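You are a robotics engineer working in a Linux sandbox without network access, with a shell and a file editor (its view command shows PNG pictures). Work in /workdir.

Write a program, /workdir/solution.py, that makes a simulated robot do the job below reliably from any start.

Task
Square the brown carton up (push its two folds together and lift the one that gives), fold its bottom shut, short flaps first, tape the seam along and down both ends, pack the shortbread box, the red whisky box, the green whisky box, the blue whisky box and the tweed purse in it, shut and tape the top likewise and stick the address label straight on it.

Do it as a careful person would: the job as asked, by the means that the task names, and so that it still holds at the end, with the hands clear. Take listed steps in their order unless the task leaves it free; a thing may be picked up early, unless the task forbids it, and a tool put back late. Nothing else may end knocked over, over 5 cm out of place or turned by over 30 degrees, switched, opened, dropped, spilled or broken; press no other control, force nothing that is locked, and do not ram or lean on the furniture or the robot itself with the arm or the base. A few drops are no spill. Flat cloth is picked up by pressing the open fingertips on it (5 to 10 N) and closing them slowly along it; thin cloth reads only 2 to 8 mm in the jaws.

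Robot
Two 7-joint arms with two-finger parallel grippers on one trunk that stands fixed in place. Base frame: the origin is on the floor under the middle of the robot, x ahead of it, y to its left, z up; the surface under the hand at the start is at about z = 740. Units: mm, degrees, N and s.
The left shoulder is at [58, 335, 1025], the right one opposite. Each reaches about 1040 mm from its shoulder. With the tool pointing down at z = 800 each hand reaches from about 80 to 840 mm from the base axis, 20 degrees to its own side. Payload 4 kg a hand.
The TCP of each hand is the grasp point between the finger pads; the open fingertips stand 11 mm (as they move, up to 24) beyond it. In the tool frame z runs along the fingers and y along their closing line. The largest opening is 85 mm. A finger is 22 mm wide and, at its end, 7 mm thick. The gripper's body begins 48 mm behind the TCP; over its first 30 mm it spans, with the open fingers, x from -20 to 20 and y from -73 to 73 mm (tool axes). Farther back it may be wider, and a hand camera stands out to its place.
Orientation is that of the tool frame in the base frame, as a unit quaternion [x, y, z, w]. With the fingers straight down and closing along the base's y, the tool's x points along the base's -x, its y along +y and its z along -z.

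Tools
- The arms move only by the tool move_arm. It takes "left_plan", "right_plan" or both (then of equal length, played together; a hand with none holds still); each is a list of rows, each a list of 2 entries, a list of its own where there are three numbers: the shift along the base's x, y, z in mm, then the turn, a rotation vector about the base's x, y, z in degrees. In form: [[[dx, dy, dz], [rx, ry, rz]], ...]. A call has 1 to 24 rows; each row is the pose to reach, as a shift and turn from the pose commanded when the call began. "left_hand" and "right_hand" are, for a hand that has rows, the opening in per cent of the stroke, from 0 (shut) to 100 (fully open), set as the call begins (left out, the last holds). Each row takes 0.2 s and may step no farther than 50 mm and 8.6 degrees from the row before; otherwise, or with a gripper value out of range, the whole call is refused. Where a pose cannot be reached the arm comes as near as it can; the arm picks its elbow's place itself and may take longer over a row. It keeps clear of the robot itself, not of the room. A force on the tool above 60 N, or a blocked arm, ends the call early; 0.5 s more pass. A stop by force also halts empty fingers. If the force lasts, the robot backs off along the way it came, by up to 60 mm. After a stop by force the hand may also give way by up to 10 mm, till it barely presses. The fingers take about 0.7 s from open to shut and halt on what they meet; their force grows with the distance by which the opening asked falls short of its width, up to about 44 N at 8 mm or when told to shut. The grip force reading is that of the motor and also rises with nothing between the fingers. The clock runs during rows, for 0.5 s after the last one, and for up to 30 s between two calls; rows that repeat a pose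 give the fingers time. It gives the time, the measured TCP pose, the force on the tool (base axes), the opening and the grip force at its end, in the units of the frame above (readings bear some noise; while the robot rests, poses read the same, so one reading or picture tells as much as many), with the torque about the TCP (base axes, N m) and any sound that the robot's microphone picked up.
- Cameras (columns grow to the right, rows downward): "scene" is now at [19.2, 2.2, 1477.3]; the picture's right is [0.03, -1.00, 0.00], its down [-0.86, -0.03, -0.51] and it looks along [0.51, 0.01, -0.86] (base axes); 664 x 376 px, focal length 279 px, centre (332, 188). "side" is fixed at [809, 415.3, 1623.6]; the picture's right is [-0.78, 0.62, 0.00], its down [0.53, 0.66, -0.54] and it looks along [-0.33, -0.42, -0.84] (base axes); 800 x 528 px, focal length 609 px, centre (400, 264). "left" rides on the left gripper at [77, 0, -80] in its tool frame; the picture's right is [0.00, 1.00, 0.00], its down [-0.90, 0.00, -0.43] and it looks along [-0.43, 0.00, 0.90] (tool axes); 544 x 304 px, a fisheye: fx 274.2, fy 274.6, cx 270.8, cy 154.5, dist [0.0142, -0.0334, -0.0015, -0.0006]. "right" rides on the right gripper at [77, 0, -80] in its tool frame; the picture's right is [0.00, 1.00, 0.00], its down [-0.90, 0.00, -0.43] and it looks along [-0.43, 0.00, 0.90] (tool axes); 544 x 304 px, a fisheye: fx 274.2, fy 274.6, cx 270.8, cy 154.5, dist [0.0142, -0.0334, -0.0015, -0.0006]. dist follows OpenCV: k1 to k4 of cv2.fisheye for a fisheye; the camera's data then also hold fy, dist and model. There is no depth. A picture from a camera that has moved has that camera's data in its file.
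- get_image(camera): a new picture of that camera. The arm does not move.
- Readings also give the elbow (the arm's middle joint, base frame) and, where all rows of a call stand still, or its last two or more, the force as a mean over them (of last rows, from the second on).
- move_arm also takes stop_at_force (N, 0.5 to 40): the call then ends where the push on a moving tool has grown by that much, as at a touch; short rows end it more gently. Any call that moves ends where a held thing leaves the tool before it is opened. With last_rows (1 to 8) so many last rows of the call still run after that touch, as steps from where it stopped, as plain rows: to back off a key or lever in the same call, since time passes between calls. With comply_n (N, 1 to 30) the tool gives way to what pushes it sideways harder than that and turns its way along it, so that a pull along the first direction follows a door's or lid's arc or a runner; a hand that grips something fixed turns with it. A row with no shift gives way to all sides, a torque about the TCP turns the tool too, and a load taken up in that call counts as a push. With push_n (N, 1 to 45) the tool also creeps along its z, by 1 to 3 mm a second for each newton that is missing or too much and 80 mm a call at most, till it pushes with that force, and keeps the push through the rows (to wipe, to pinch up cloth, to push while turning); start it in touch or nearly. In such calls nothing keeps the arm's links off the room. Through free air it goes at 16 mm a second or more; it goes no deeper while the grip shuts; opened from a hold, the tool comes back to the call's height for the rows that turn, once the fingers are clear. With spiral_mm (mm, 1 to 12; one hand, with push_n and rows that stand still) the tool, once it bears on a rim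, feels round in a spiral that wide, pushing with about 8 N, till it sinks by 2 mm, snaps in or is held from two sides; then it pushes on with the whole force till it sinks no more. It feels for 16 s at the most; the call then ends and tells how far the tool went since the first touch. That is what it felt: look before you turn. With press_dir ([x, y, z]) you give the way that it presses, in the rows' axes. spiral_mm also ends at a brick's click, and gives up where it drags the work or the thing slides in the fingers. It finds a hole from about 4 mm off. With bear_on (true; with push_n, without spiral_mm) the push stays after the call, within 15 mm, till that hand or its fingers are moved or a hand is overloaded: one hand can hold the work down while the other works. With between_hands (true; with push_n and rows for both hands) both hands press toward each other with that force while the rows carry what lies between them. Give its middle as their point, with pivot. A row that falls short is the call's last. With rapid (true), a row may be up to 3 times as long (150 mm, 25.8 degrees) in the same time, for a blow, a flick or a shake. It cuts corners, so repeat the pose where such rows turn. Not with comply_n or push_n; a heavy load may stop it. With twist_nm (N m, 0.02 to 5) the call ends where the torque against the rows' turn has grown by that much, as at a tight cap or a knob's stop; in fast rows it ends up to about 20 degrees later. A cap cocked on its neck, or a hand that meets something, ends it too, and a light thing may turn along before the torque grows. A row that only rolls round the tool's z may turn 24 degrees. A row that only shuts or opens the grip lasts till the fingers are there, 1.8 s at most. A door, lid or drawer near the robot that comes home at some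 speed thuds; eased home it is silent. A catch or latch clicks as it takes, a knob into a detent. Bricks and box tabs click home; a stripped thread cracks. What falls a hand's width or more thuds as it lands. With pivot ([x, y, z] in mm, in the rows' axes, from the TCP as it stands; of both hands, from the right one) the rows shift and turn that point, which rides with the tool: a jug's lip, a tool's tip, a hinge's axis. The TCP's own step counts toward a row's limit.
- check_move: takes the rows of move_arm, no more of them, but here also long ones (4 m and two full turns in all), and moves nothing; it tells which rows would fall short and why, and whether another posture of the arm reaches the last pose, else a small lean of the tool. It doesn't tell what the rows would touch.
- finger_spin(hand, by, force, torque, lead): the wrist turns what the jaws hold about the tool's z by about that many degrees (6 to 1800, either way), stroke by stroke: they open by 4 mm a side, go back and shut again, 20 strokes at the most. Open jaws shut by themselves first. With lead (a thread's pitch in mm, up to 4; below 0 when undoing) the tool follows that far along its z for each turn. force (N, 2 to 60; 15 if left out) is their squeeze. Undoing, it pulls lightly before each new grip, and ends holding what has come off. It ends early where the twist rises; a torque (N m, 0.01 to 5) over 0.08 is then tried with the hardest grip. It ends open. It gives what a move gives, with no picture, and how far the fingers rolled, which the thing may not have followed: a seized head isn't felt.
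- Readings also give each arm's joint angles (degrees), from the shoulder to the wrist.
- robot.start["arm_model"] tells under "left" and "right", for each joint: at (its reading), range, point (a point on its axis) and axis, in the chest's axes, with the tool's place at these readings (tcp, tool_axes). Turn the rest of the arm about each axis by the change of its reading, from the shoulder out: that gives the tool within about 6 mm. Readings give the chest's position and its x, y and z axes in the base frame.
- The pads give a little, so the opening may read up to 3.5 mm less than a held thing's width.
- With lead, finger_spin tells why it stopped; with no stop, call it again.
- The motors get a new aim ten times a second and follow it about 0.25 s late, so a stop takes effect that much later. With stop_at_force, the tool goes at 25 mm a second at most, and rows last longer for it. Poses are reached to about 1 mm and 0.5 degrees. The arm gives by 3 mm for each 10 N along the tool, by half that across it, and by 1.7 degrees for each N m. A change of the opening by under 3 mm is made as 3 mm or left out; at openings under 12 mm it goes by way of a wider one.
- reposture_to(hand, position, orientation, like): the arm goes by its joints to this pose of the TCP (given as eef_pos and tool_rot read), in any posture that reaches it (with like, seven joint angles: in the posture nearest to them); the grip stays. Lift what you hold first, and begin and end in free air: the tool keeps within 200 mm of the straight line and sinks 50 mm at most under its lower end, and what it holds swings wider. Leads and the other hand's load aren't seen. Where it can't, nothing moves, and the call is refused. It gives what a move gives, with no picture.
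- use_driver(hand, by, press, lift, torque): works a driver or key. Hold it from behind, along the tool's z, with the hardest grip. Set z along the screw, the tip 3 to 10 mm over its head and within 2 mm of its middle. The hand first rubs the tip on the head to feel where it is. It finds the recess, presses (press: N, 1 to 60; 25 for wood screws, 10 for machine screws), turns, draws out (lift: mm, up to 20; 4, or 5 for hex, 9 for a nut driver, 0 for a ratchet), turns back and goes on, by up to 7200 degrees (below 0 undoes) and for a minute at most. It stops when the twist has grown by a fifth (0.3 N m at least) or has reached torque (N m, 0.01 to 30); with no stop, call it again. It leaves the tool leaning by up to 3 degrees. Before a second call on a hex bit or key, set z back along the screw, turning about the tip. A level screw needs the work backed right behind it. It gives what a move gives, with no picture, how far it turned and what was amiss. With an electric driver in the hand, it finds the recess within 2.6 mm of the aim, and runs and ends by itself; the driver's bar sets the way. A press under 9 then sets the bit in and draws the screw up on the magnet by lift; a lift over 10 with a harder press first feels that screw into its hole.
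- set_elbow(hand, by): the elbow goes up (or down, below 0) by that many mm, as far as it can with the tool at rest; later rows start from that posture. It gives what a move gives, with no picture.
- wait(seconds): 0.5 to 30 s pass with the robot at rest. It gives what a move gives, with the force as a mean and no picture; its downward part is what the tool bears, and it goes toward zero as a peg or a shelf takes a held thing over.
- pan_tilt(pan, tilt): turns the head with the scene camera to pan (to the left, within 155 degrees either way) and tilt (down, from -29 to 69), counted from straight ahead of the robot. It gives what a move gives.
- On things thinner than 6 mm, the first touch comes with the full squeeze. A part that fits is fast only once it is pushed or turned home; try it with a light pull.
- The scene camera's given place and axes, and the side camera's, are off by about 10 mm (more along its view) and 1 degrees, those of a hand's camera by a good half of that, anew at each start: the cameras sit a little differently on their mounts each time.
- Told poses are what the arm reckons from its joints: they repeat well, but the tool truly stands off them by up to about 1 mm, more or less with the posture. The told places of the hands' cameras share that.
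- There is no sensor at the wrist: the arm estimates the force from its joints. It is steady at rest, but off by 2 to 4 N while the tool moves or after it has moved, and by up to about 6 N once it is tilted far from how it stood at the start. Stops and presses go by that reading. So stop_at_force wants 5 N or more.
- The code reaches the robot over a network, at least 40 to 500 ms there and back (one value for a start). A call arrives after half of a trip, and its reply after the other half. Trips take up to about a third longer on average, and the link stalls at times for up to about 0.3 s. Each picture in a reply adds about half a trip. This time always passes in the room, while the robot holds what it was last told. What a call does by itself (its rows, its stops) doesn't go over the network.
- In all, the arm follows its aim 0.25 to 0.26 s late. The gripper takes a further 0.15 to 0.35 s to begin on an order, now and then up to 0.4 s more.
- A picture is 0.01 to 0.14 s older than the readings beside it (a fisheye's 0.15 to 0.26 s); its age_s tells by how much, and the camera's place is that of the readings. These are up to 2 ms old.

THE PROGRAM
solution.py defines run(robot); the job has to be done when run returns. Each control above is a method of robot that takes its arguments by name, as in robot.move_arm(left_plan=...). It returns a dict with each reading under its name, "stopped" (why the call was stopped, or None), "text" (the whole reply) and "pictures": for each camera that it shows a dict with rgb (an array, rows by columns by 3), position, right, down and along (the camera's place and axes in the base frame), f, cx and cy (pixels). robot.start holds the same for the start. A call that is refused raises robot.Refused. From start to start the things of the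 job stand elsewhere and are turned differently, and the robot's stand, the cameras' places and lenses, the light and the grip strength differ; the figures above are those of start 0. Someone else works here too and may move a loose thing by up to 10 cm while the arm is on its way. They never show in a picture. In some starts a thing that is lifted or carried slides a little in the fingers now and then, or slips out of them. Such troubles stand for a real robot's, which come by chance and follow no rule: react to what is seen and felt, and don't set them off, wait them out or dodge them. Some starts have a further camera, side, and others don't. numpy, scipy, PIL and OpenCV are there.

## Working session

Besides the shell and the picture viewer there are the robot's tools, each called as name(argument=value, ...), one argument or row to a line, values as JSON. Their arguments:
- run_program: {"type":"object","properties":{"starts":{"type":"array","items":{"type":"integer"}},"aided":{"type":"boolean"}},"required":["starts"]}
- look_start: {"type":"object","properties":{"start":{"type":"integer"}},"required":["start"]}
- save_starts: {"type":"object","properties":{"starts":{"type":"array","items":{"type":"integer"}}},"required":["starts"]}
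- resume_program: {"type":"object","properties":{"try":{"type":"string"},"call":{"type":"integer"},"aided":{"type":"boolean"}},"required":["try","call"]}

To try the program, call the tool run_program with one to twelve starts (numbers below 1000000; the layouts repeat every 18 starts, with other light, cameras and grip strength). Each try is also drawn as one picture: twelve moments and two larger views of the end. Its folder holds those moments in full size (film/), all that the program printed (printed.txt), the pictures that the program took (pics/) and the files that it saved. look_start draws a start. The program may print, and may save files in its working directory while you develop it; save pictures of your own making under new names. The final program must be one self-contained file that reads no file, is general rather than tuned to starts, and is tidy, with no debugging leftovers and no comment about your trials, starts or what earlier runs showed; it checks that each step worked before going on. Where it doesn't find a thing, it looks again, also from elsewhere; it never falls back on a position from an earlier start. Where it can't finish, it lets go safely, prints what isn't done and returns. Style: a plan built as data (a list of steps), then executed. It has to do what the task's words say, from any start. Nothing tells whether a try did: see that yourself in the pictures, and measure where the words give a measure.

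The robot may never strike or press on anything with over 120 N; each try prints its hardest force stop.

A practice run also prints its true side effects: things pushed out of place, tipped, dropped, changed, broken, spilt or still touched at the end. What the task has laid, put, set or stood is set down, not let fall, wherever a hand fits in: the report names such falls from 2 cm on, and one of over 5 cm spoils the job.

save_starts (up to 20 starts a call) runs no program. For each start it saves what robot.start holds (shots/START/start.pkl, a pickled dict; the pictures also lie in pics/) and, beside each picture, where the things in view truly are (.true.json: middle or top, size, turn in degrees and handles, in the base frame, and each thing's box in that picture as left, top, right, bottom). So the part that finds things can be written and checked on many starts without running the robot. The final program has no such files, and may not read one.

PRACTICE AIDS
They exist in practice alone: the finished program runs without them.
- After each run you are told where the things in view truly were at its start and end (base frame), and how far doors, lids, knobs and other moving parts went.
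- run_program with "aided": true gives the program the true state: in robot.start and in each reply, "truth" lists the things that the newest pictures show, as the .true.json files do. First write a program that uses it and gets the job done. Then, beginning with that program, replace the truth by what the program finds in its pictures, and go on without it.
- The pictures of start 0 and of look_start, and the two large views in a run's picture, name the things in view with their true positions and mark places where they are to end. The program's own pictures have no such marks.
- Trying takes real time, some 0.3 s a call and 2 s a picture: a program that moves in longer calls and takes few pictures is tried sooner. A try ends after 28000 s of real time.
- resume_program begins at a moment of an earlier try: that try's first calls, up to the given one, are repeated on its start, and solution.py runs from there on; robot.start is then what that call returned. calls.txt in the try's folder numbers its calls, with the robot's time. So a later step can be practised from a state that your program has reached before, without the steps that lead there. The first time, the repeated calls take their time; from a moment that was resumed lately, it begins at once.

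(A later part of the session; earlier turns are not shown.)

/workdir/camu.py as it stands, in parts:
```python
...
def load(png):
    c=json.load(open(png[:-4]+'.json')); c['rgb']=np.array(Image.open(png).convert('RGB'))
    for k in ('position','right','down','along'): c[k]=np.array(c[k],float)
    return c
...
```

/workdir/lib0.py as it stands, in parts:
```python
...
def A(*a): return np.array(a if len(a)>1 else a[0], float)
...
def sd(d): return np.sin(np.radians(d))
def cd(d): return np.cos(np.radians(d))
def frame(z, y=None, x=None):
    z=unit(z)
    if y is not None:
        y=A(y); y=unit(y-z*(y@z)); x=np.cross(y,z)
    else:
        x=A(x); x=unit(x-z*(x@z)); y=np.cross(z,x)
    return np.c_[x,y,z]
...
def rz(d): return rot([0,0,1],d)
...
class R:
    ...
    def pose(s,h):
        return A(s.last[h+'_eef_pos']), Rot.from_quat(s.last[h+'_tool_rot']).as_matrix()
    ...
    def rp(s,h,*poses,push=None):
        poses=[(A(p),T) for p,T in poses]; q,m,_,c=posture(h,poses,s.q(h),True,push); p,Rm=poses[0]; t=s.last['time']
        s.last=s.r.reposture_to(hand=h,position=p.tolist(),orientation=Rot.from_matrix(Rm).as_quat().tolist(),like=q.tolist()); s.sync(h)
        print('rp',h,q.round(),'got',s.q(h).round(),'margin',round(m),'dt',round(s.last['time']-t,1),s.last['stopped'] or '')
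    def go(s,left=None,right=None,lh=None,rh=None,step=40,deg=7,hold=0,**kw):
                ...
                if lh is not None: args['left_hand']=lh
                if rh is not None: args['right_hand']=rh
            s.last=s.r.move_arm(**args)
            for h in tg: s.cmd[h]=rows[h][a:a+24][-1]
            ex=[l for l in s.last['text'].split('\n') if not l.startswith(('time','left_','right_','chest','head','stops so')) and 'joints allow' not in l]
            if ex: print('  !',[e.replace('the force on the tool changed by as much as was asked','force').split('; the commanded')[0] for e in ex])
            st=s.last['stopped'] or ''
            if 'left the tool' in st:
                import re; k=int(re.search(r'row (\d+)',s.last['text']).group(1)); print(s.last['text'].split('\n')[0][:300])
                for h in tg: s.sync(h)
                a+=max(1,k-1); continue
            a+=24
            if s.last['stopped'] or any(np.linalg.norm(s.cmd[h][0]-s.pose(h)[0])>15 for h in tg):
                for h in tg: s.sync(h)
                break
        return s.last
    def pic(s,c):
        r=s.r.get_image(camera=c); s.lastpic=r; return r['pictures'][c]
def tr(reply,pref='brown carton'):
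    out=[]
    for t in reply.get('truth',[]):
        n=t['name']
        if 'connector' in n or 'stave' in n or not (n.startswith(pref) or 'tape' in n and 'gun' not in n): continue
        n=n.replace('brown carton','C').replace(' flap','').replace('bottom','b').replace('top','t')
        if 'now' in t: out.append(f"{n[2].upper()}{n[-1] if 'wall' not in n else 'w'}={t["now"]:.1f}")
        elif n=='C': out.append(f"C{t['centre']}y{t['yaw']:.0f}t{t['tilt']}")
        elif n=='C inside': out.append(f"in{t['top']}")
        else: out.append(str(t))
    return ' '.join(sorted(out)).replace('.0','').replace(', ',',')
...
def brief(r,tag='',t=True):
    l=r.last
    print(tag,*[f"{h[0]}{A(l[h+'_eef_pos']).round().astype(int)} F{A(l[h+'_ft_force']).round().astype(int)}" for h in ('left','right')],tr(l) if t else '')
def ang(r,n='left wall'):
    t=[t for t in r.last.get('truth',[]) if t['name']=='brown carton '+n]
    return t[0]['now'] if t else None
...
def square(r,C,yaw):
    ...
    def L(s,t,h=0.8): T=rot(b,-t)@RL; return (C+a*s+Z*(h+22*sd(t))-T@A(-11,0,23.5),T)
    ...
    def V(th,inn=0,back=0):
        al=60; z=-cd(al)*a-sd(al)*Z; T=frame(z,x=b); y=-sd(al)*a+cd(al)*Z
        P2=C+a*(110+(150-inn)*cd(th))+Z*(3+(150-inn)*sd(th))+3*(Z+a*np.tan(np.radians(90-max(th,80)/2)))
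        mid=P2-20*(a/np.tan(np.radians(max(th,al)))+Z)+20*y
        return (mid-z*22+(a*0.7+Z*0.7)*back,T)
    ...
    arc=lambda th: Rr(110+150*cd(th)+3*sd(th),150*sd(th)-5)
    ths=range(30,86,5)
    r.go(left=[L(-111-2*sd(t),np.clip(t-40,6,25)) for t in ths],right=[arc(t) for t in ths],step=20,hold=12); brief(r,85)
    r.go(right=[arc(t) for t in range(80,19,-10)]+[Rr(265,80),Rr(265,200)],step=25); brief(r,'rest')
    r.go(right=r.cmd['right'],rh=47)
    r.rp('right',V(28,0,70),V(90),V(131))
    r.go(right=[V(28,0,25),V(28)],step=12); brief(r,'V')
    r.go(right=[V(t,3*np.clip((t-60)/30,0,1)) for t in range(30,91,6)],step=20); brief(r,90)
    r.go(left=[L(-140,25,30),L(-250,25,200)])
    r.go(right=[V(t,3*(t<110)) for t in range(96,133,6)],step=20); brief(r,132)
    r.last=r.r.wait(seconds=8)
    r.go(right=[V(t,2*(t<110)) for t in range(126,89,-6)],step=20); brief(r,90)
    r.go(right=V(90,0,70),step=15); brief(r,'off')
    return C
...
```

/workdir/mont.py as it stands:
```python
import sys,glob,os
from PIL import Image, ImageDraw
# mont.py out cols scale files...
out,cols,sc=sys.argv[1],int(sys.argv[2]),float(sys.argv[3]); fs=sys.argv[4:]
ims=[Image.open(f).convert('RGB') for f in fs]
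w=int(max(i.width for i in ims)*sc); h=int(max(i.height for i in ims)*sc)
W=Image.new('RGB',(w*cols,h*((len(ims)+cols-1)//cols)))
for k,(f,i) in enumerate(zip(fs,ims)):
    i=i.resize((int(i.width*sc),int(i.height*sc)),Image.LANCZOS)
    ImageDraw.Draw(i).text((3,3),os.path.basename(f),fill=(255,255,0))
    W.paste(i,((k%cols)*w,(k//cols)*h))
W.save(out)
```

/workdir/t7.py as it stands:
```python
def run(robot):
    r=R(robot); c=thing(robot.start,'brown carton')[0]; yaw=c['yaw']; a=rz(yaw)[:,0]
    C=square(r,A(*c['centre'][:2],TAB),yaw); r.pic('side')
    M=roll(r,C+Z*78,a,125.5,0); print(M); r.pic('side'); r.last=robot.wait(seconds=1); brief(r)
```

```bash
cd /workdir && python3 - <<'E'
s=open('lib0.py').read()
old=s[s.index("    r.go(left=[L(-140,25,30)"):s.index("    r.go(right=V(90,0,70)")]
new='''    r.go(right=V(90,3),hold=5,push_n=18,press_dir=[0,0,-1]); brief(r,'press')
    inn=V(90,0)[0][2]-r.pose('right')[0][2]+5; print(inn)
    r.cmd['right']=(r.pose('right')[0]-Z*5,r.cmd['right'][1])
    r.go(left=[L(-140,25,30),L(-250,25,200)]); brief(r,'left off')
    r.go(right=[V(t,inn*np.clip((126-t)/20,0,1)) for t in range(96,133,6)],step=20); brief(r,132)
    r.last=r.r.wait(seconds=8)
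    r.go(right=[V(t,inn*np.clip((126-t)/20,0,0.6)) for t in range(126,89,-6)],step=20); brief(r,90)
'''
s=s.replace(old,new).replace("; print(s.last['text'].split('\\n')[0][:300])","")
s=s.replace("    M=roll","    M=roll")
open('lib0.py','w').write(s)
t=open('t7.py').read().replace("    M=roll","    if abs(ang(r)-90)>15: return\n    M=roll")
open('t7.py','w').write(t)
E
cat lib0.py t7.py > solution.py
```

```text
(no output)
```

run_program(
  starts=[0],
  aided=true,
)

```text
start 0: the program ran to its end; ended at 111 s after 35 calls; force stops 0; side effects: none; picture: runs/023_start0/film.png
truly, at the start (base frame, mm): brown carton middle [483.0, -17.0, 742.0], turned -86.0 degrees; shortbread box middle [566.0, 215.0, 758.0], turned -105.0 degrees; brown carton inside top [439.0, -21.0, 818.0], turned -86.0 degrees; whisky box middle [333.0, 197.0, 758.0], turned 94.0 degrees; whisky box middle [403.0, 183.0, 758.0], turned -85.0 degrees; whisky box middle [678.0, 57.0, 758.0], turned -149.0 degrees; tweed purse middle [722.0, 212.0, 752.0], turned 54.0 degrees; address label middle [710.0, -386.0, 815.0], turned -101.0 degrees; brown carton back bottom flap middle [406.0, -173.0, 751.0], turned to 0.0 degrees (shut 90.0, open 0.0); brown carton back wall middle [495.0, -167.0, 751.0], turned to 178.0 degrees (shut 90.0, open 0.0); blue connector middle [495.0, 341.0, 748.0], turned 176.0 degrees; red connector middle [445.0, 344.0, 748.0], turned 176.0 degrees; white connector middle [395.0, 347.0, 748.0], turned 176.0 degrees; brown carton back top flap middle [583.0, -160.0, 751.0], turned to 0.0 degrees (shut 90.0, open 0.0); yellow connector middle [348.0, 350.0, 748.0], turned 176.0 degrees; red tape gun middle [486.0, -361.0, 769.0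], turned -9.0 degrees
truly, at the end (base frame, mm): brown carton middle [406.0, -24.0, 866.0], turned -87.0 degrees; shortbread box middle [566.0, 215.0, 758.0], turned -105.0 degrees; brown carton inside top [482.0, -19.0, 911.0], turned -87.0 degrees; whisky box middle [333.0, 197.0, 758.0], turned 94.0 degrees; whisky box middle [403.0, 183.0, 758.0], turned -85.0 degrees; whisky box middle [678.0, 57.0, 758.0], turned -149.0 degrees; tweed purse middle [722.0, 212.0, 752.0], turned 54.0 degrees; address label middle [710.0, -386.0, 815.0], turned -101.0 degrees; brown carton right wall middle [489.0, -130.0, 866.0], turned to 90.6 degrees (shut 90.0, open 0.0); brown carton left wall middle [476.0, 93.0, 866.0], turned to 90.6 degrees (shut 90.0, open 0.0); brown carton left top flap middle [476.0, 93.0, 782.0], turned to 0.0 degrees (shut 90.0, open 0.0); brown carton right top flap middle [489.0, -130.0, 782.0], turned to -0.0 degrees (shut 90.0, open 0.0); brown carton right bottom flap middle [489.0, -130.0, 951.0], turned to -0.0 degrees (shut 90.0, open 0.0); brown carton left bottom flap middle [476.0, 93.0, 951.0], turned to 0.0 degrees (shut 90.0, open 0.0); brown carton back wall middle [559.0, -13.0, 866.0], turned to 89.4 degrees (shut 90.0, open 0.0); brown carton front top flap middle [407.0, -23.0, 778.0], turned to 1.1 degrees (shut 90.0, open 0.0)
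truly, parts that move: brown carton back bottom flap turns from 90 (shut) to 0 (open) degrees: 0 at the start, 0 to 0 on the way, 0 at the end; brown carton back wall turns from 90 (shut) to 0 (open) degrees: 178 at the start, 47.8 to 178 on the way, 89.4 at the end; brown carton back top flap turns from 90 (shut) to 0 (open) degrees: 0 at the start, -0.6 to 0 on the way, -0.6 at the end; brown carton left wall turns from 90 (shut) to 0 (open) degrees: 2 at the start, 2 to 132.2 on the way, 90.6 at the end; brown carton left top flap turns from 90 (shut) to 0 (open) degrees: 0 at the start, 0 to 0 on the way, 0 at the end; brown carton left bottom flap turns from 90 (shut) to 0 (open) degrees: 0 at the start, 0 to 0 on the way, 0 at the end; brown carton front top flap turns from 90 (shut) to 0 (open) degrees: 0 at the start, 0 to 1.1 on the way, 1.1 at the end; brown carton front bottom flap turns from 90 (shut) to 0 (open) degrees: 0 at the start, 0 to 0 on the way, 0 at the end
Bb=0 Bw=143.9 C[483,-20,745]y-86t2 Fb=0 Ft=0 Lb=0 Lt=0 Lw=36.1 in[439,-26,821]
rp right [-33.  39. -29.  99. -15.  54.  23.] got [-33.  40. -28.  98. -14.  54.  22.] margin 42 dt 7.0 
V l[474 110 766] F[ 2 -2  0] r[ 499 -246  825] F[ 1 -1  0] Bb=0 Bt=0 Bw=152.5 C[483,-15,742]y-86t0 Fb=0 Lb=0 Lt=0 Lw=27.5 in[438,-18,818]
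90 l[474 112 767] F[1 4 1] r[ 490 -124  905] F[ 2 -3  6] Bb=0 Bt=0 Bw=88.9 C[484,-21,742]y-86t0 Fb=0 Ft=0 Lb=0 Lt=0 Lw=91.1 in[440,-24,818]
press l[474 112 766] F[2 4 0] r[ 490 -123  904] F[ 0 -3 17] Bb=0 Bt=0 Bw=88.3 C[484,-21,742]y-86t0 Fb=0 Ft=0 Lb=0 Lt=0 Lw=91.7 in[440,-24,818]
5.752558883257734
left off l[463 247 965] F[ 0 -1 -1] r[ 490 -123  904] F[ 0 -3 17] Bb=0 Bt=0 Bw=88.2 C[484,-21,742]y-86t0 Fb=0 Ft=0 Lb=0 Lt=0 Lw=91.8 in[440,-24,818]
  ! ['stopped in row 7 (right hand): the held thing left the tool']
132 l[463 247 965] F[ 0  0 -1] r[484 -41 867] F[ 1 -2  1] Bb=0 Bt=0 Bw=47.8 C[484,-18,742]y-86t0 Fb=0 Ft=0 Lb=0 Lt=0 Lw=132.2 in[440,-22,818]
90 l[463 247 965] F[ 0  0 -1] r[ 490 -124  904] F[1 1 6] Bb=0 Bt=0 Bw=84.4 C[484,-18,742]y-86t0 Fb=0 Ft=0 Lb=0 Lt=0 Lw=95.6 in[440,-21,818]
off l[463 247 965] F[ 0  0 -1] r[ 494 -174  955] F[2 0 0] Bb=0 Bt=0 Bw=93.3 C[484,-18,742]y-86t0 Lb=0 Lt=0 Lw=86.7 in[440,-21,818]
rp left [ -9.  41.   9. 131.  88. -65.  23.] got [-11.  41.   7. 131.  88. -63.  23.] margin 14 dt 7.7 
rp right [-59.  65. -64. 117. -13.  24. 138.] got [-59.  67. -64. 115.  -9.  24. 134.] margin 25 dt 7.2 
at l[475 110 815] F[-1  3  0] r[ 493 -147  815] F[ 2 -6  1] Bb=0 Bw=91.7 C[483,-16,742]y-86t0 Fb=0 Ft=0 Lb=0 Lt=0 Lw=88.3 Rt=-0 in[439,-20,819]
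sq l[476 110 815] F[-2 13  2] r[ 495 -146  815] F[  3 -16   2] Bb=0 Bw=91.7 C[485,-16,742]y-85t0 Fb=0 Ft=0 Lb=0 Lt=0 Lw=88.3 Rt=-0 in[441,-20,818]
[array([-0. ,  0.5, -0. ]), array([ 0. , -0.2,  0. ])]
rolled l[473 109 874] F[ 1 14  0] r[ 489 -147  873] F[  1 -15   2] Bb=0 Bw=90.5 C[408,-23,873]y-86t90 Fb=0 Ft=0 Lb=0 Lt=0 Lw=89.5 Rt=-0 in[485,-19,917]
down l[472 110 865] F[-1 11  5] r[ 489 -146  866] F[  2 -12   8] Bt=-0.1 Bw=89.4 C[407,-23,866]y-87t90 Fb=0 Ft=0.5 Lb=0 Lt=0 Lw=90.7 Rt=-0 in[483,-19,911]
  ! ['stopped in row 4 (right hand): the held thing left the tool']
let go l[469 135 864] F[ 2 -4  0] r[ 491 -171  864] F[0 0 1] Bt=-0.6 Bw=89.4 C[406,-24,866]y-87t90 Fb=0 Ft=1.1 Lb=0 Lt=0 Lw=90.6 Rt=-0 in[482,-19,911]
[483.1 -18.1 865.5]
 l[469 134 864] F[ 2 -4  0] r[ 491 -171  864] F[0 0 1] Bw=89.4 C[406,-24,866]y-87t90 Ft=1.1 Lb=0 Lt=0 Lw=90.6 Rb=-0 Rt=-0 Rw=90.6 in[482,-19,911]
```

```bash
cd /workdir
tail -1 runs/023_start0/calls.txt; cat >> lib0.py <<'E'
def flap_pose(H,e,psi,rad,T,gap=0):
    f=sd(psi)*e+cd(psi)*Z; n=-cd(psi)*e+sd(psi)*Z
    sup=11*abs(T[:,0]@n)+7*abs(T[:,1]@n)
    return (H+f*rad+n*(1.5+sup+gap)-T[:,2]*23.5,T)
def up(P,dz): return (P[0]+Z*dz,P[1])
def fold(r,M,a,zL,over=128):
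    c=np.cross(Z,a); M=A(M[0],M[1],0)
    r.go(left=up(r.cmd['left'],150),right=up(r.cmd['right'],150),lh=0,rh=0)
    TS={'left':frame(a*sd(15)-Z*cd(15),x=-a),'right':frame(-a*sd(15)-Z*cd(15),x=a)}
    TL={'left':frame(a*sd(40)-Z*cd(40),x=-a),'right':frame(-a*sd(40)-Z*cd(40),x=a)}
    sg={'left':1,'right':-1}
    S=lambda h,psi,gap=0: flap_pose(M-sg[h]*a*111.5+Z*(zL-3.5),sg[h]*a,psi,55,TS[h],gap)
    Lg=lambda h,psi,gap=0: flap_pose(M-sg[h]*c*76.5+sg[h]*a*8+Z*zL,sg[h]*c,psi,52,TL[h],gap)
    def both(f,**k): r.go(left=f('left'),right=f('right'),**k)
    for h in sg: r.rp(h,up(S(h,0,15),40),S(h,over),up(Lg(h,0,15),50),Lg(h,90))
    both(lambda h:[S(h,0,15),S(h,0,2)],step=15)
    both(lambda h:[S(h,p) for p in range(10,91,10)],step=15); brief(r,90)
    both(lambda h:[S(h,p) for p in np.linspace(100,over,4)],step=15); brief(r,over); r.pic('side')
    r.last=r.r.wait(seconds=8)
    both(lambda h:[S(h,p) for p in (115,100,85,70)]+[up(S(h,70),85)],step=20); brief(r,'rel')
    both(lambda h:[up(Lg(h,0,15),50),Lg(h,0,15),Lg(h,0,2)],step=25); r.pic('side'); brief(r,'long')
    both(lambda h:[Lg(h,p) for p in range(10,51,10)],step=15); brief(r,50)
    both(lambda h:[Lg(h,p) for p in range(60,91,10)],step=15); brief(r,90)
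    both(lambda h:[Lg(h,90,-2)],step=15); brief(r,90); r.pic('side')
    r.last=r.r.wait(seconds=8)
    both(lambda h:[Lg(h,p) for p in (75,60,45,30,20)]+[up(Lg(h,20),60)],step=20); r.pic('side'); brief(r,'rel')
E
python3 - <<'E'
s=open('/workdir/lib0.py').read()
s=s.replace("def pic(s,c):\n        r=s.r.get_image(camera=c); s.lastpic=r; return r['pictures'][c]","def pic(s,c):\n        r=s.r.get_image(camera=c); s.lastpic=r\n        if 'truth' in r: s.last['truth']=r['truth']\n        return r['pictures'][c]")
s=s.replace("if 'now' in t: out.append","if 'now' in t and ('top' in t['name'] and HIDE=='t' or 'bottom' in t['name'] and HIDE=='b'): continue\n        if 'now' in t: out.append").replace("def tr(reply","HIDE='t'\ndef tr(reply")
open('/workdir/lib0.py','w').write(s)
E
cat > t8.py <<'E'
def run(robot):
    r=R(robot); a=rz(-86.5)[:,0]
    fold(r,A(483,-18,0),a,916.5)
E
cat lib0.py t8.py > solution.py
```

```text
35 110.7 s wait
```

resume_program(
  try="023_start0",
  call=35,
  aided=true,
)

```text
start 0: the program ran to its end; ended at 162 s after 18 calls; force stops 2, the hardest at 81 N; side effects: none; picture: runs/024_start0/film.png
truly, at the start (base frame, mm): brown carton middle [483.0, -17.0, 742.0], turned -86.0 degrees; shortbread box middle [566.0, 215.0, 758.0], turned -105.0 degrees; brown carton inside top [439.0, -21.0, 818.0], turned -86.0 degrees; whisky box middle [333.0, 197.0, 758.0], turned 94.0 degrees; whisky box middle [403.0, 183.0, 758.0], turned -85.0 degrees; whisky box middle [678.0, 57.0, 758.0], turned -149.0 degrees; tweed purse middle [722.0, 212.0, 752.0], turned 54.0 degrees; address label middle [710.0, -386.0, 815.0], turned -101.0 degrees; brown carton back bottom flap middle [406.0, -173.0, 751.0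], turned to 0.0 degrees (shut 90.0, open 0.0); brown carton back wall middle [495.0, -167.0, 751.0], turned to 178.0 degrees (shut 90.0, open 0.0); blue connector middle [495.0, 341.0, 748.0], turned 176.0 degrees; red connector middle [445.0, 344.0, 748.0], turned 176.0 degrees; white connector middle [395.0, 347.0, 748.0], turned 176.0 degrees; brown carton back top flap middle [583.0, -160.0, 751.0], turned to 0.0 degrees (shut 90.0, open 0.0); yellow connector middle [348.0, 350.0, 748.0], turned 176.0 degrees; red tape gun middle [486.0, -361.0, 769.0], turned -9.0 degrees
truly, at the end (base frame, mm): brown carton middle [478.0, 36.0, 866.0], turned -86.0 degrees; shortbread box middle [579.0, 238.0, 758.0], turned -97.0 degrees; brown carton inside top [555.0, 42.0, 911.0], turned -86.0 degrees; whisky box middle [333.0, 197.0, 758.0], turned 94.0 degrees; whisky box middle [398.0, 211.0, 758.0], turned -84.0 degrees; whisky box middle [694.0, 57.0, 758.0], turned -145.0 degrees; tweed purse middle [722.0, 212.0, 752.0], turned 54.0 degrees; address label middle [710.0, -386.0, 815.0], turned -101.0 degrees; brown carton right bottom flap middle [563.0, -72.0, 951.0], turned to 0.9 degrees (shut 90.0, open 0.0); brown carton front bottom flap middle [475.0, 36.0, 955.0], turned to -3.9 degrees (shut 90.0, open 0.0); brown carton back bottom flap middle [632.0, 41.0, 955.0], turned to -1.1 degrees (shut 90.0, open 0.0); brown carton left bottom flap middle [548.0, 127.0, 943.0], turned to 37.8 degrees (shut 90.0, open 0.0); brown carton right wall middle [563.0, -73.0, 866.0], turned to 87.7 degrees (shut 90.0, open 0.0); brown carton back wall middle [632.0, 41.0, 866.0], turned to 92.3 degrees (shut 90.0, open 0.0); brown carton left wall middle [547.0, 150.0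, 866.0], turned to 87.7 degrees (shut 90.0, open 0.0); brown carton right top flap middle [563.0, -73.0, 781.0], turned to -0.0 degrees (shut 90.0, open 0.0)
truly, parts that move: brown carton back bottom flap turns from 90 (shut) to 0 (open) degrees: 0 at the start, -1.1 to 0.5 on the way, -1.1 at the end; brown carton back wall turns from 90 (shut) to 0 (open) degrees: 178 at the start, 47.8 to 178 on the way, 92.3 at the end; brown carton back top flap turns from 90 (shut) to 0 (open) degrees: 0 at the start, -0.6 to 0.9 on the way, 0.9 at the end; brown carton left wall turns from 90 (shut) to 0 (open) degrees: 2 at the start, 2 to 132.2 on the way, 87.7 at the end; brown carton left top flap turns from 90 (shut) to 0 (open) degrees: 0 at the start, 0 to 2.1 on the way, 2.1 at the end; brown carton left bottom flap turns from 90 (shut) to 0 (open) degrees: 0 at the start, 0 to 38 on the way, 37.8 at the end; brown carton front top flap turns from 90 (shut) to 0 (open) degrees: 0 at the start, -15.4 to 1.1 on the way, -15.4 at the end; brown carton front bottom flap turns from 90 (shut) to 0 (open) degrees: 0 at the start, -3.9 to 3.1 on the way, -3.9 at the end
rp left [ -27.   31.  -69.   90.   19.   68. -136.] got [ -23.   30.  -63.   88.   16.   68. -133.] margin 27 dt 9.6 
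rp right [ -15.   24.  -39.   87.    1.   70. -108.] got [-21.  52. -38.  72. -20.  91.   3.] margin 47 dt 4.1 stopped (right hand): the arm was blocked (hand on something outside); the commanded pose is now the measured one
  ! ['the right wrist leant on something, up to 16 N', 'stopped in row 2 (right hand): the arm was blocked (hand on something outside)']
  ! ['the right wrist leant on something, up to 28 N', 'stopped in row 3 (right hand): the arm was blocked (hand on something outside)']
90 l[ 475  125 1027] F[ 1  1 -1] r[ 475 -149  990] F[ 1 -1  1] Bb=0 Bw=92 C[405,-16,866]y-87t90 Fb=0 Lb=0 Lw=88 in[482,-12,911]
  ! ['the right wrist leant on something, up to 5 N']
128 l[478  50 910] F[0 0 1] r[488 -86 909] F[2 1 1] Bb=0 Bw=93.7 C[406,43,866]y-81t90 Fb=-1.5 Lb=37.9 Lw=86.3 in[482,55,911]
rel l[ 479   48 1042] F[ 0 -1  0] r[ 487  -86 1042] F[ 1  2 -1] Bb=0 Bw=93.7 C[406,43,866]y-81t90 Fb=-1.5 Lb=37.9 Lw=86.3 Rb=0.8 Rw=86.3 in[482,55,911]
  ! ['the right wrist leant on something, up to 39 N', 'stopped in row 8 (right hand): the arm was blocked']
long l[ 383  -18 1019] F[ 1 -1  0] r[ 572  -18 1031] F[3 0 0] Bb=0 Bw=93.7 C[406,43,866]y-81t90 Fb=-1.5 Lb=37.9 Lw=86.3 Rb=0.8 Rw=86.3 in[482,55,911]
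50 l[439 -14 985] F[-5  2 19] r[527 -22 977] F[1 0 1] Bb=0.5 Bw=90.4 C[442,39,866]y-80t90 Fb=3.1 Lb=38 Rb=0.2 Rw=89.6 in[517,53,911]
  ! ['stopped in row 4 (left hand): the force on the tool passed its limit at 73 N (the readings are from after the stop)']
90 l[455 -15 984] F[-2  4  8] r[520 -26 968] F[ 3 -1  5] Bb=0.5 Bw=88.5 C[466,39,865]y-83t89 Fb=-0.5 Lb=37.9 Rb=-0.4 Rw=91.5 in[542,48,911]
  ! ['stopped in row 3 (left hand): the force on the tool passed its limit at 81 N (the readings are from after the stop)']
90 l[458 -17 983] F[-1  4 11] r[521 -28 966] F[3 1 4] Bb=-1.1 Bw=87.1 C[475,34,864]y-86t89 Fb=-3.4 Lb=37.9 Rb=0.9 Rw=92.9 in[551,40,910]
rel l[ 413  -16 1044] F[ 1 -1 -2] r[ 551  -21 1045] F[1 0 0] Bb=-1.1 Bw=92.3 C[478,36,866]y-86t90 Fb=-3.9 Lb=37.8 Lw=87.7 Rb=0.9 Rw=87.7 in[555,42,911]
```

```bash
cd /workdir && ls runs/024_start0/film | tr '\n' ' '; sed -n 36,42p runs/024_start0/calls.txt; python3 mont.py v/m.png 2 0.8 runs/024_start0/pics/*side.png
```

```text
00_0s.png 01_29s.png 02_44s.png 03_50s.png 04_62s.png 05_77s.png 06_90s.png 07_105s.png 08_122s.png 09_132s.png 10_148s.png 11_162s.png 36 112.2 s move_arm
37 121.8 s reposture_to
38 125.9 s reposture_to
39 126.8 s move_arm
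40 127.9 s move_arm
41 131.9 s move_arm
42 132.0 s get_image
```

View /workdir/v/m.png

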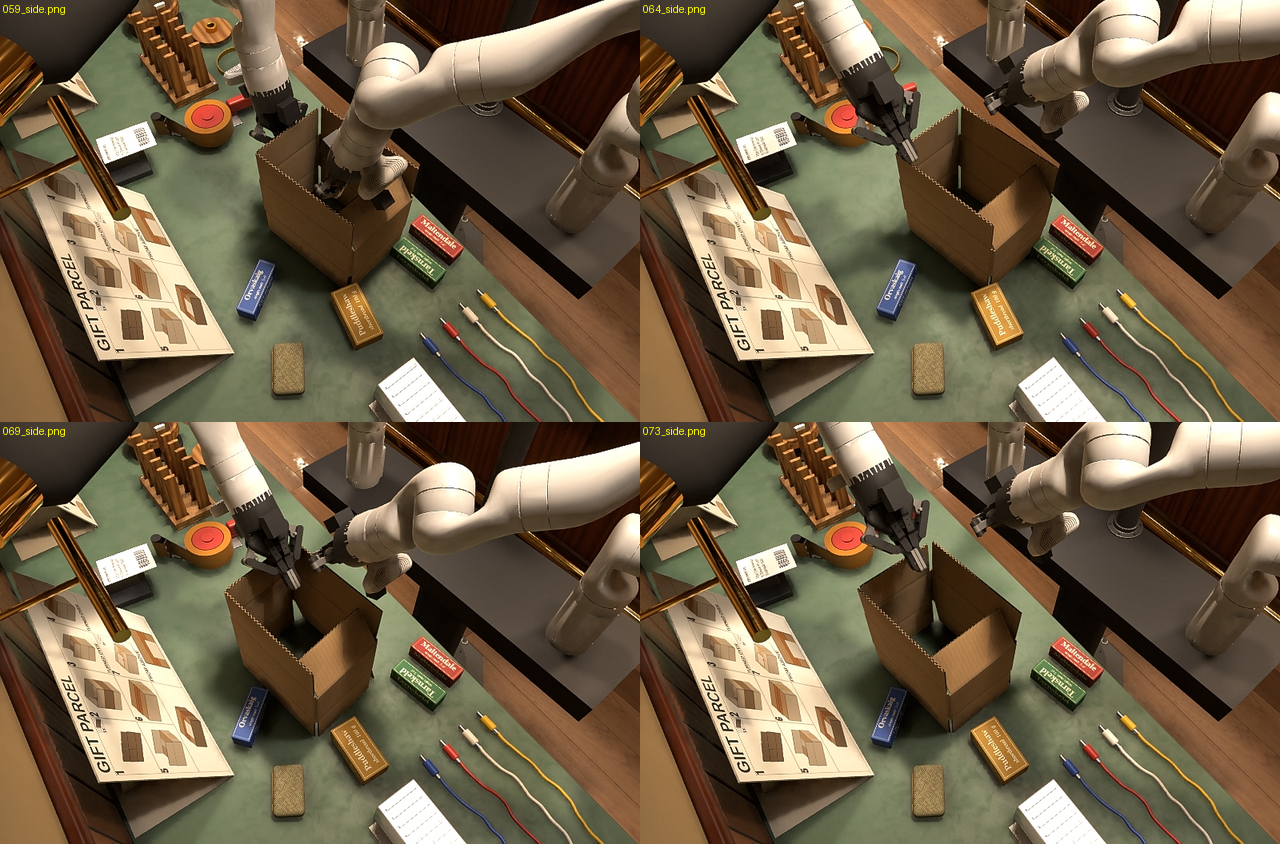

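```bash
cd /workdir
cat camu.py; cat shots/0/pics/000_scene.json; echo; cat shots/0/pics/000_left.json; echo; python3 - <<'E'
import pickle,json,glob
for s in (0,4,10,14):
    d=pickle.load(open(f'/workdir/shots/{s}/start.pkl','rb'))
    print(s,d['chest position'],d['chest axes'],d['head pan, tilt'],d['left_eef_pos'],d['right_eef_pos'],[k for k in d if not k.startswith(('left','right'))], {k:list(v) for k,v in d['pictures'].items()} if s==0 else '')
for s in (2,4,8):
    print(s,{(t['name'],str(t.get('centre')),t.get('yaw')) for f in glob.glob(f'/workdir/shots/{s}/pics/*.true.json') for t in json.load(open(f))['things'] if 'gun' in t['name'] or 'tape' in t['name'] or t['name'].endswith('carton')})
E
```

```text
import numpy as np, json, cv2
from PIL import Image
def load(png):
    c=json.load(open(png[:-4]+'.json')); c['rgb']=np.array(Image.open(png).convert('RGB'))
    for k in ('position','right','down','along'): c[k]=np.array(c[k],float)
    return c
def proj(c,P):
    d=np.asarray(P,float)-c['position']; x=d@c['right']; y=d@c['down']; z=d@c['along']
    if 'dist' in c:
        r=np.hypot(x,y)+1e-9; t=np.arctan2(r,z); k=c['dist']; td=t*(1+k[0]*t**2+k[1]*t**4+k[2]*t**6+k[3]*t**8)
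        td=np.where(t>1.4,10,td)
        return np.stack([c['cx']+c['f']*td*x/r,c['cy']+c['fy']*td*y/r],-1)
    z=np.maximum(z,1e-3)
    return np.stack([c['cx']+c['f']*x/z,c['cy']+c['f']*y/z],-1)
def ray(c,uv):
    uv=np.asarray(uv,float); x=(uv[...,0]-c['cx'])/c['f']; y=(uv[...,1]-c['cy'])/c.get('fy',c['f'])
    if 'dist' in c:
        td=np.hypot(x,y)+1e-9; t=td.copy(); k=c['dist']
        for _ in range(20): t=td/(1+k[0]*t**2+k[1]*t**4+k[2]*t**6+k[3]*t**8)
        d=np.stack([np.sin(t)*x/td,np.sin(t)*y/td,np.cos(t)],-1)
    else: d=np.stack([x,y,np.ones_like(x)],-1)
    d=d@np.stack([c['right'],c['down'],c['along']]); return d/np.linalg.norm(d,axis=-1,keepdims=True)
def onz(c,uv,z):
    d=ray(c,uv); return c['position']+d*((z-c['position'][2])/d[...,2])[...,None]
def plane(c,o,u,v,ur,vr,s,grid=0):
    # image columns along u, rows along v
    o,u,v=[np.array(a,float) for a in (o,u,v)]
    U,V=np.meshgrid(np.arange(ur[0],ur[1],1/s),np.arange(vr[0],vr[1],1/s))
    m=proj(c,o+U[...,None]*u+V[...,None]*v).astype(np.float32)
    im=cv2.remap(c['rgb'],m[...,0],m[...,1],cv2.INTER_CUBIC)
    if grid:
        for g in range(int(np.ceil(ur[0]/grid))*grid,int(ur[1]),grid):
            x=int((g-ur[0])*s); im[:,x]=im[:,x]//2+np.array([0,120,120],np.uint8); cv2.putText(im,str(g),(x+2,12),0,0.4,(255,255,0))
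        for g in range(int(np.ceil(vr[0]/grid))*grid,int(vr[1]),grid):
            y=int((g-vr[0])*s); im[y]=im[y]//2+np.array([0,120,120],np.uint8); cv2.putText(im,str(g),(2,y-2),0,0.4,(255,255,0))
    return im
def gam(im,g=0.6): return (255*(im/255.)**g).astype(np.uint8)
def save(f,im): Image.fromarray(im).save(f)
{"position": [19.2, 2.2, 1477.3], "right": [0.0291, -0.9996, 0.0], "down": [-0.8586, -0.025, -0.512], "along": [0.5117, 0.0149, -0.859], "f": 279.3, "cx": 332.0, "cy": 188.0, "age_s": 0.046}
{"position": [414.2, 234.6, 1134.4], "right": [-0.0021, 1.0, -0.0025], "down": [0.9019, 0.003, 0.4319], "along": [0.4319, -0.0014, -0.9019], "f": 274.2, "cx": 270.8, "cy": 154.5, "fy": 274.6, "dist": [0.0142, -0.0334, -0.0015, -0.0006], "model": "fisheye", "age_s": 0.195}
0 [-0.1, 0.1, 1025.0] [[1.0, -0.0003, 0.0], [0.0003, 1.0, 0.0], [0.0, 0.0, 1.0]] [1.7, 59.2] [490.9, 234.9, 1055.9] [423.7, -179.1, 1068.6] ['stopped', 'text', 'time', 'chest position', 'chest axes', 'head pan, tilt', 'pictures', 'arm_model'] {'scene': ['position', 'right', 'down', 'along', 'f', 'cx', 'cy', 'age_s', 'rgb'], 'right': ['position', 'right', 'down', 'along', 'f', 'cx', 'cy', 'fy', 'dist', 'model', 'age_s', 'rgb'], 'left': ['position', 'right', 'down', 'along', 'f', 'cx', 'cy', 'fy', 'dist', 'model', 'age_s', 'rgb'], 'side': ['position', 'right', 'down', 'along', 'f', 'cx', 'cy', 'age_s', 'rgb']}
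4 [0.0, 0.0, 1024.7] [[1.0, -0.0003, 0.0], [0.0003, 1.0, 0.0], [0.0, 0.0, 1.0]] [14.0, 53.6] [483.4, 505.5, 1048.9] [374.5, 38.7, 1038.6] ['stopped', 'text', 'time', 'chest position', 'chest axes', 'head pan, tilt', 'pictures', 'arm_model'] 
10 [0.1, -0.0, 1024.8] [[1.0, 0.0, 0.0], [0.0, 1.0, 0.0], [0.0, 0.0, 1.0]] [5.0, 57.3] [455.2, 569.8, 1061.2] [375.8, -18.4, 1041.3] ['stopped', 'text', 'time', 'chest position', 'chest axes', 'head pan, tilt', 'pictures', 'arm_model'] 
14 [0.0, 0.1, 1025.0] [[1.0, -0.0001, 0.0], [0.0001, 1.0, 0.0], [0.0, 0.0, 1.0]] [8.8, 51.4] [499.1, 407.1, 1017.6] [376.0, -14.3, 1050.1] ['stopped', 'text', 'time', 'chest position', 'chest axes', 'head pan, tilt', 'pictures', 'arm_model'] 
2 {('brown carton', '[503.0, 200.0, 742.0]', -87.0)}
4 {('brown carton', '[480.0, 131.0, 742.0]', 4.0)}
8 set()
```

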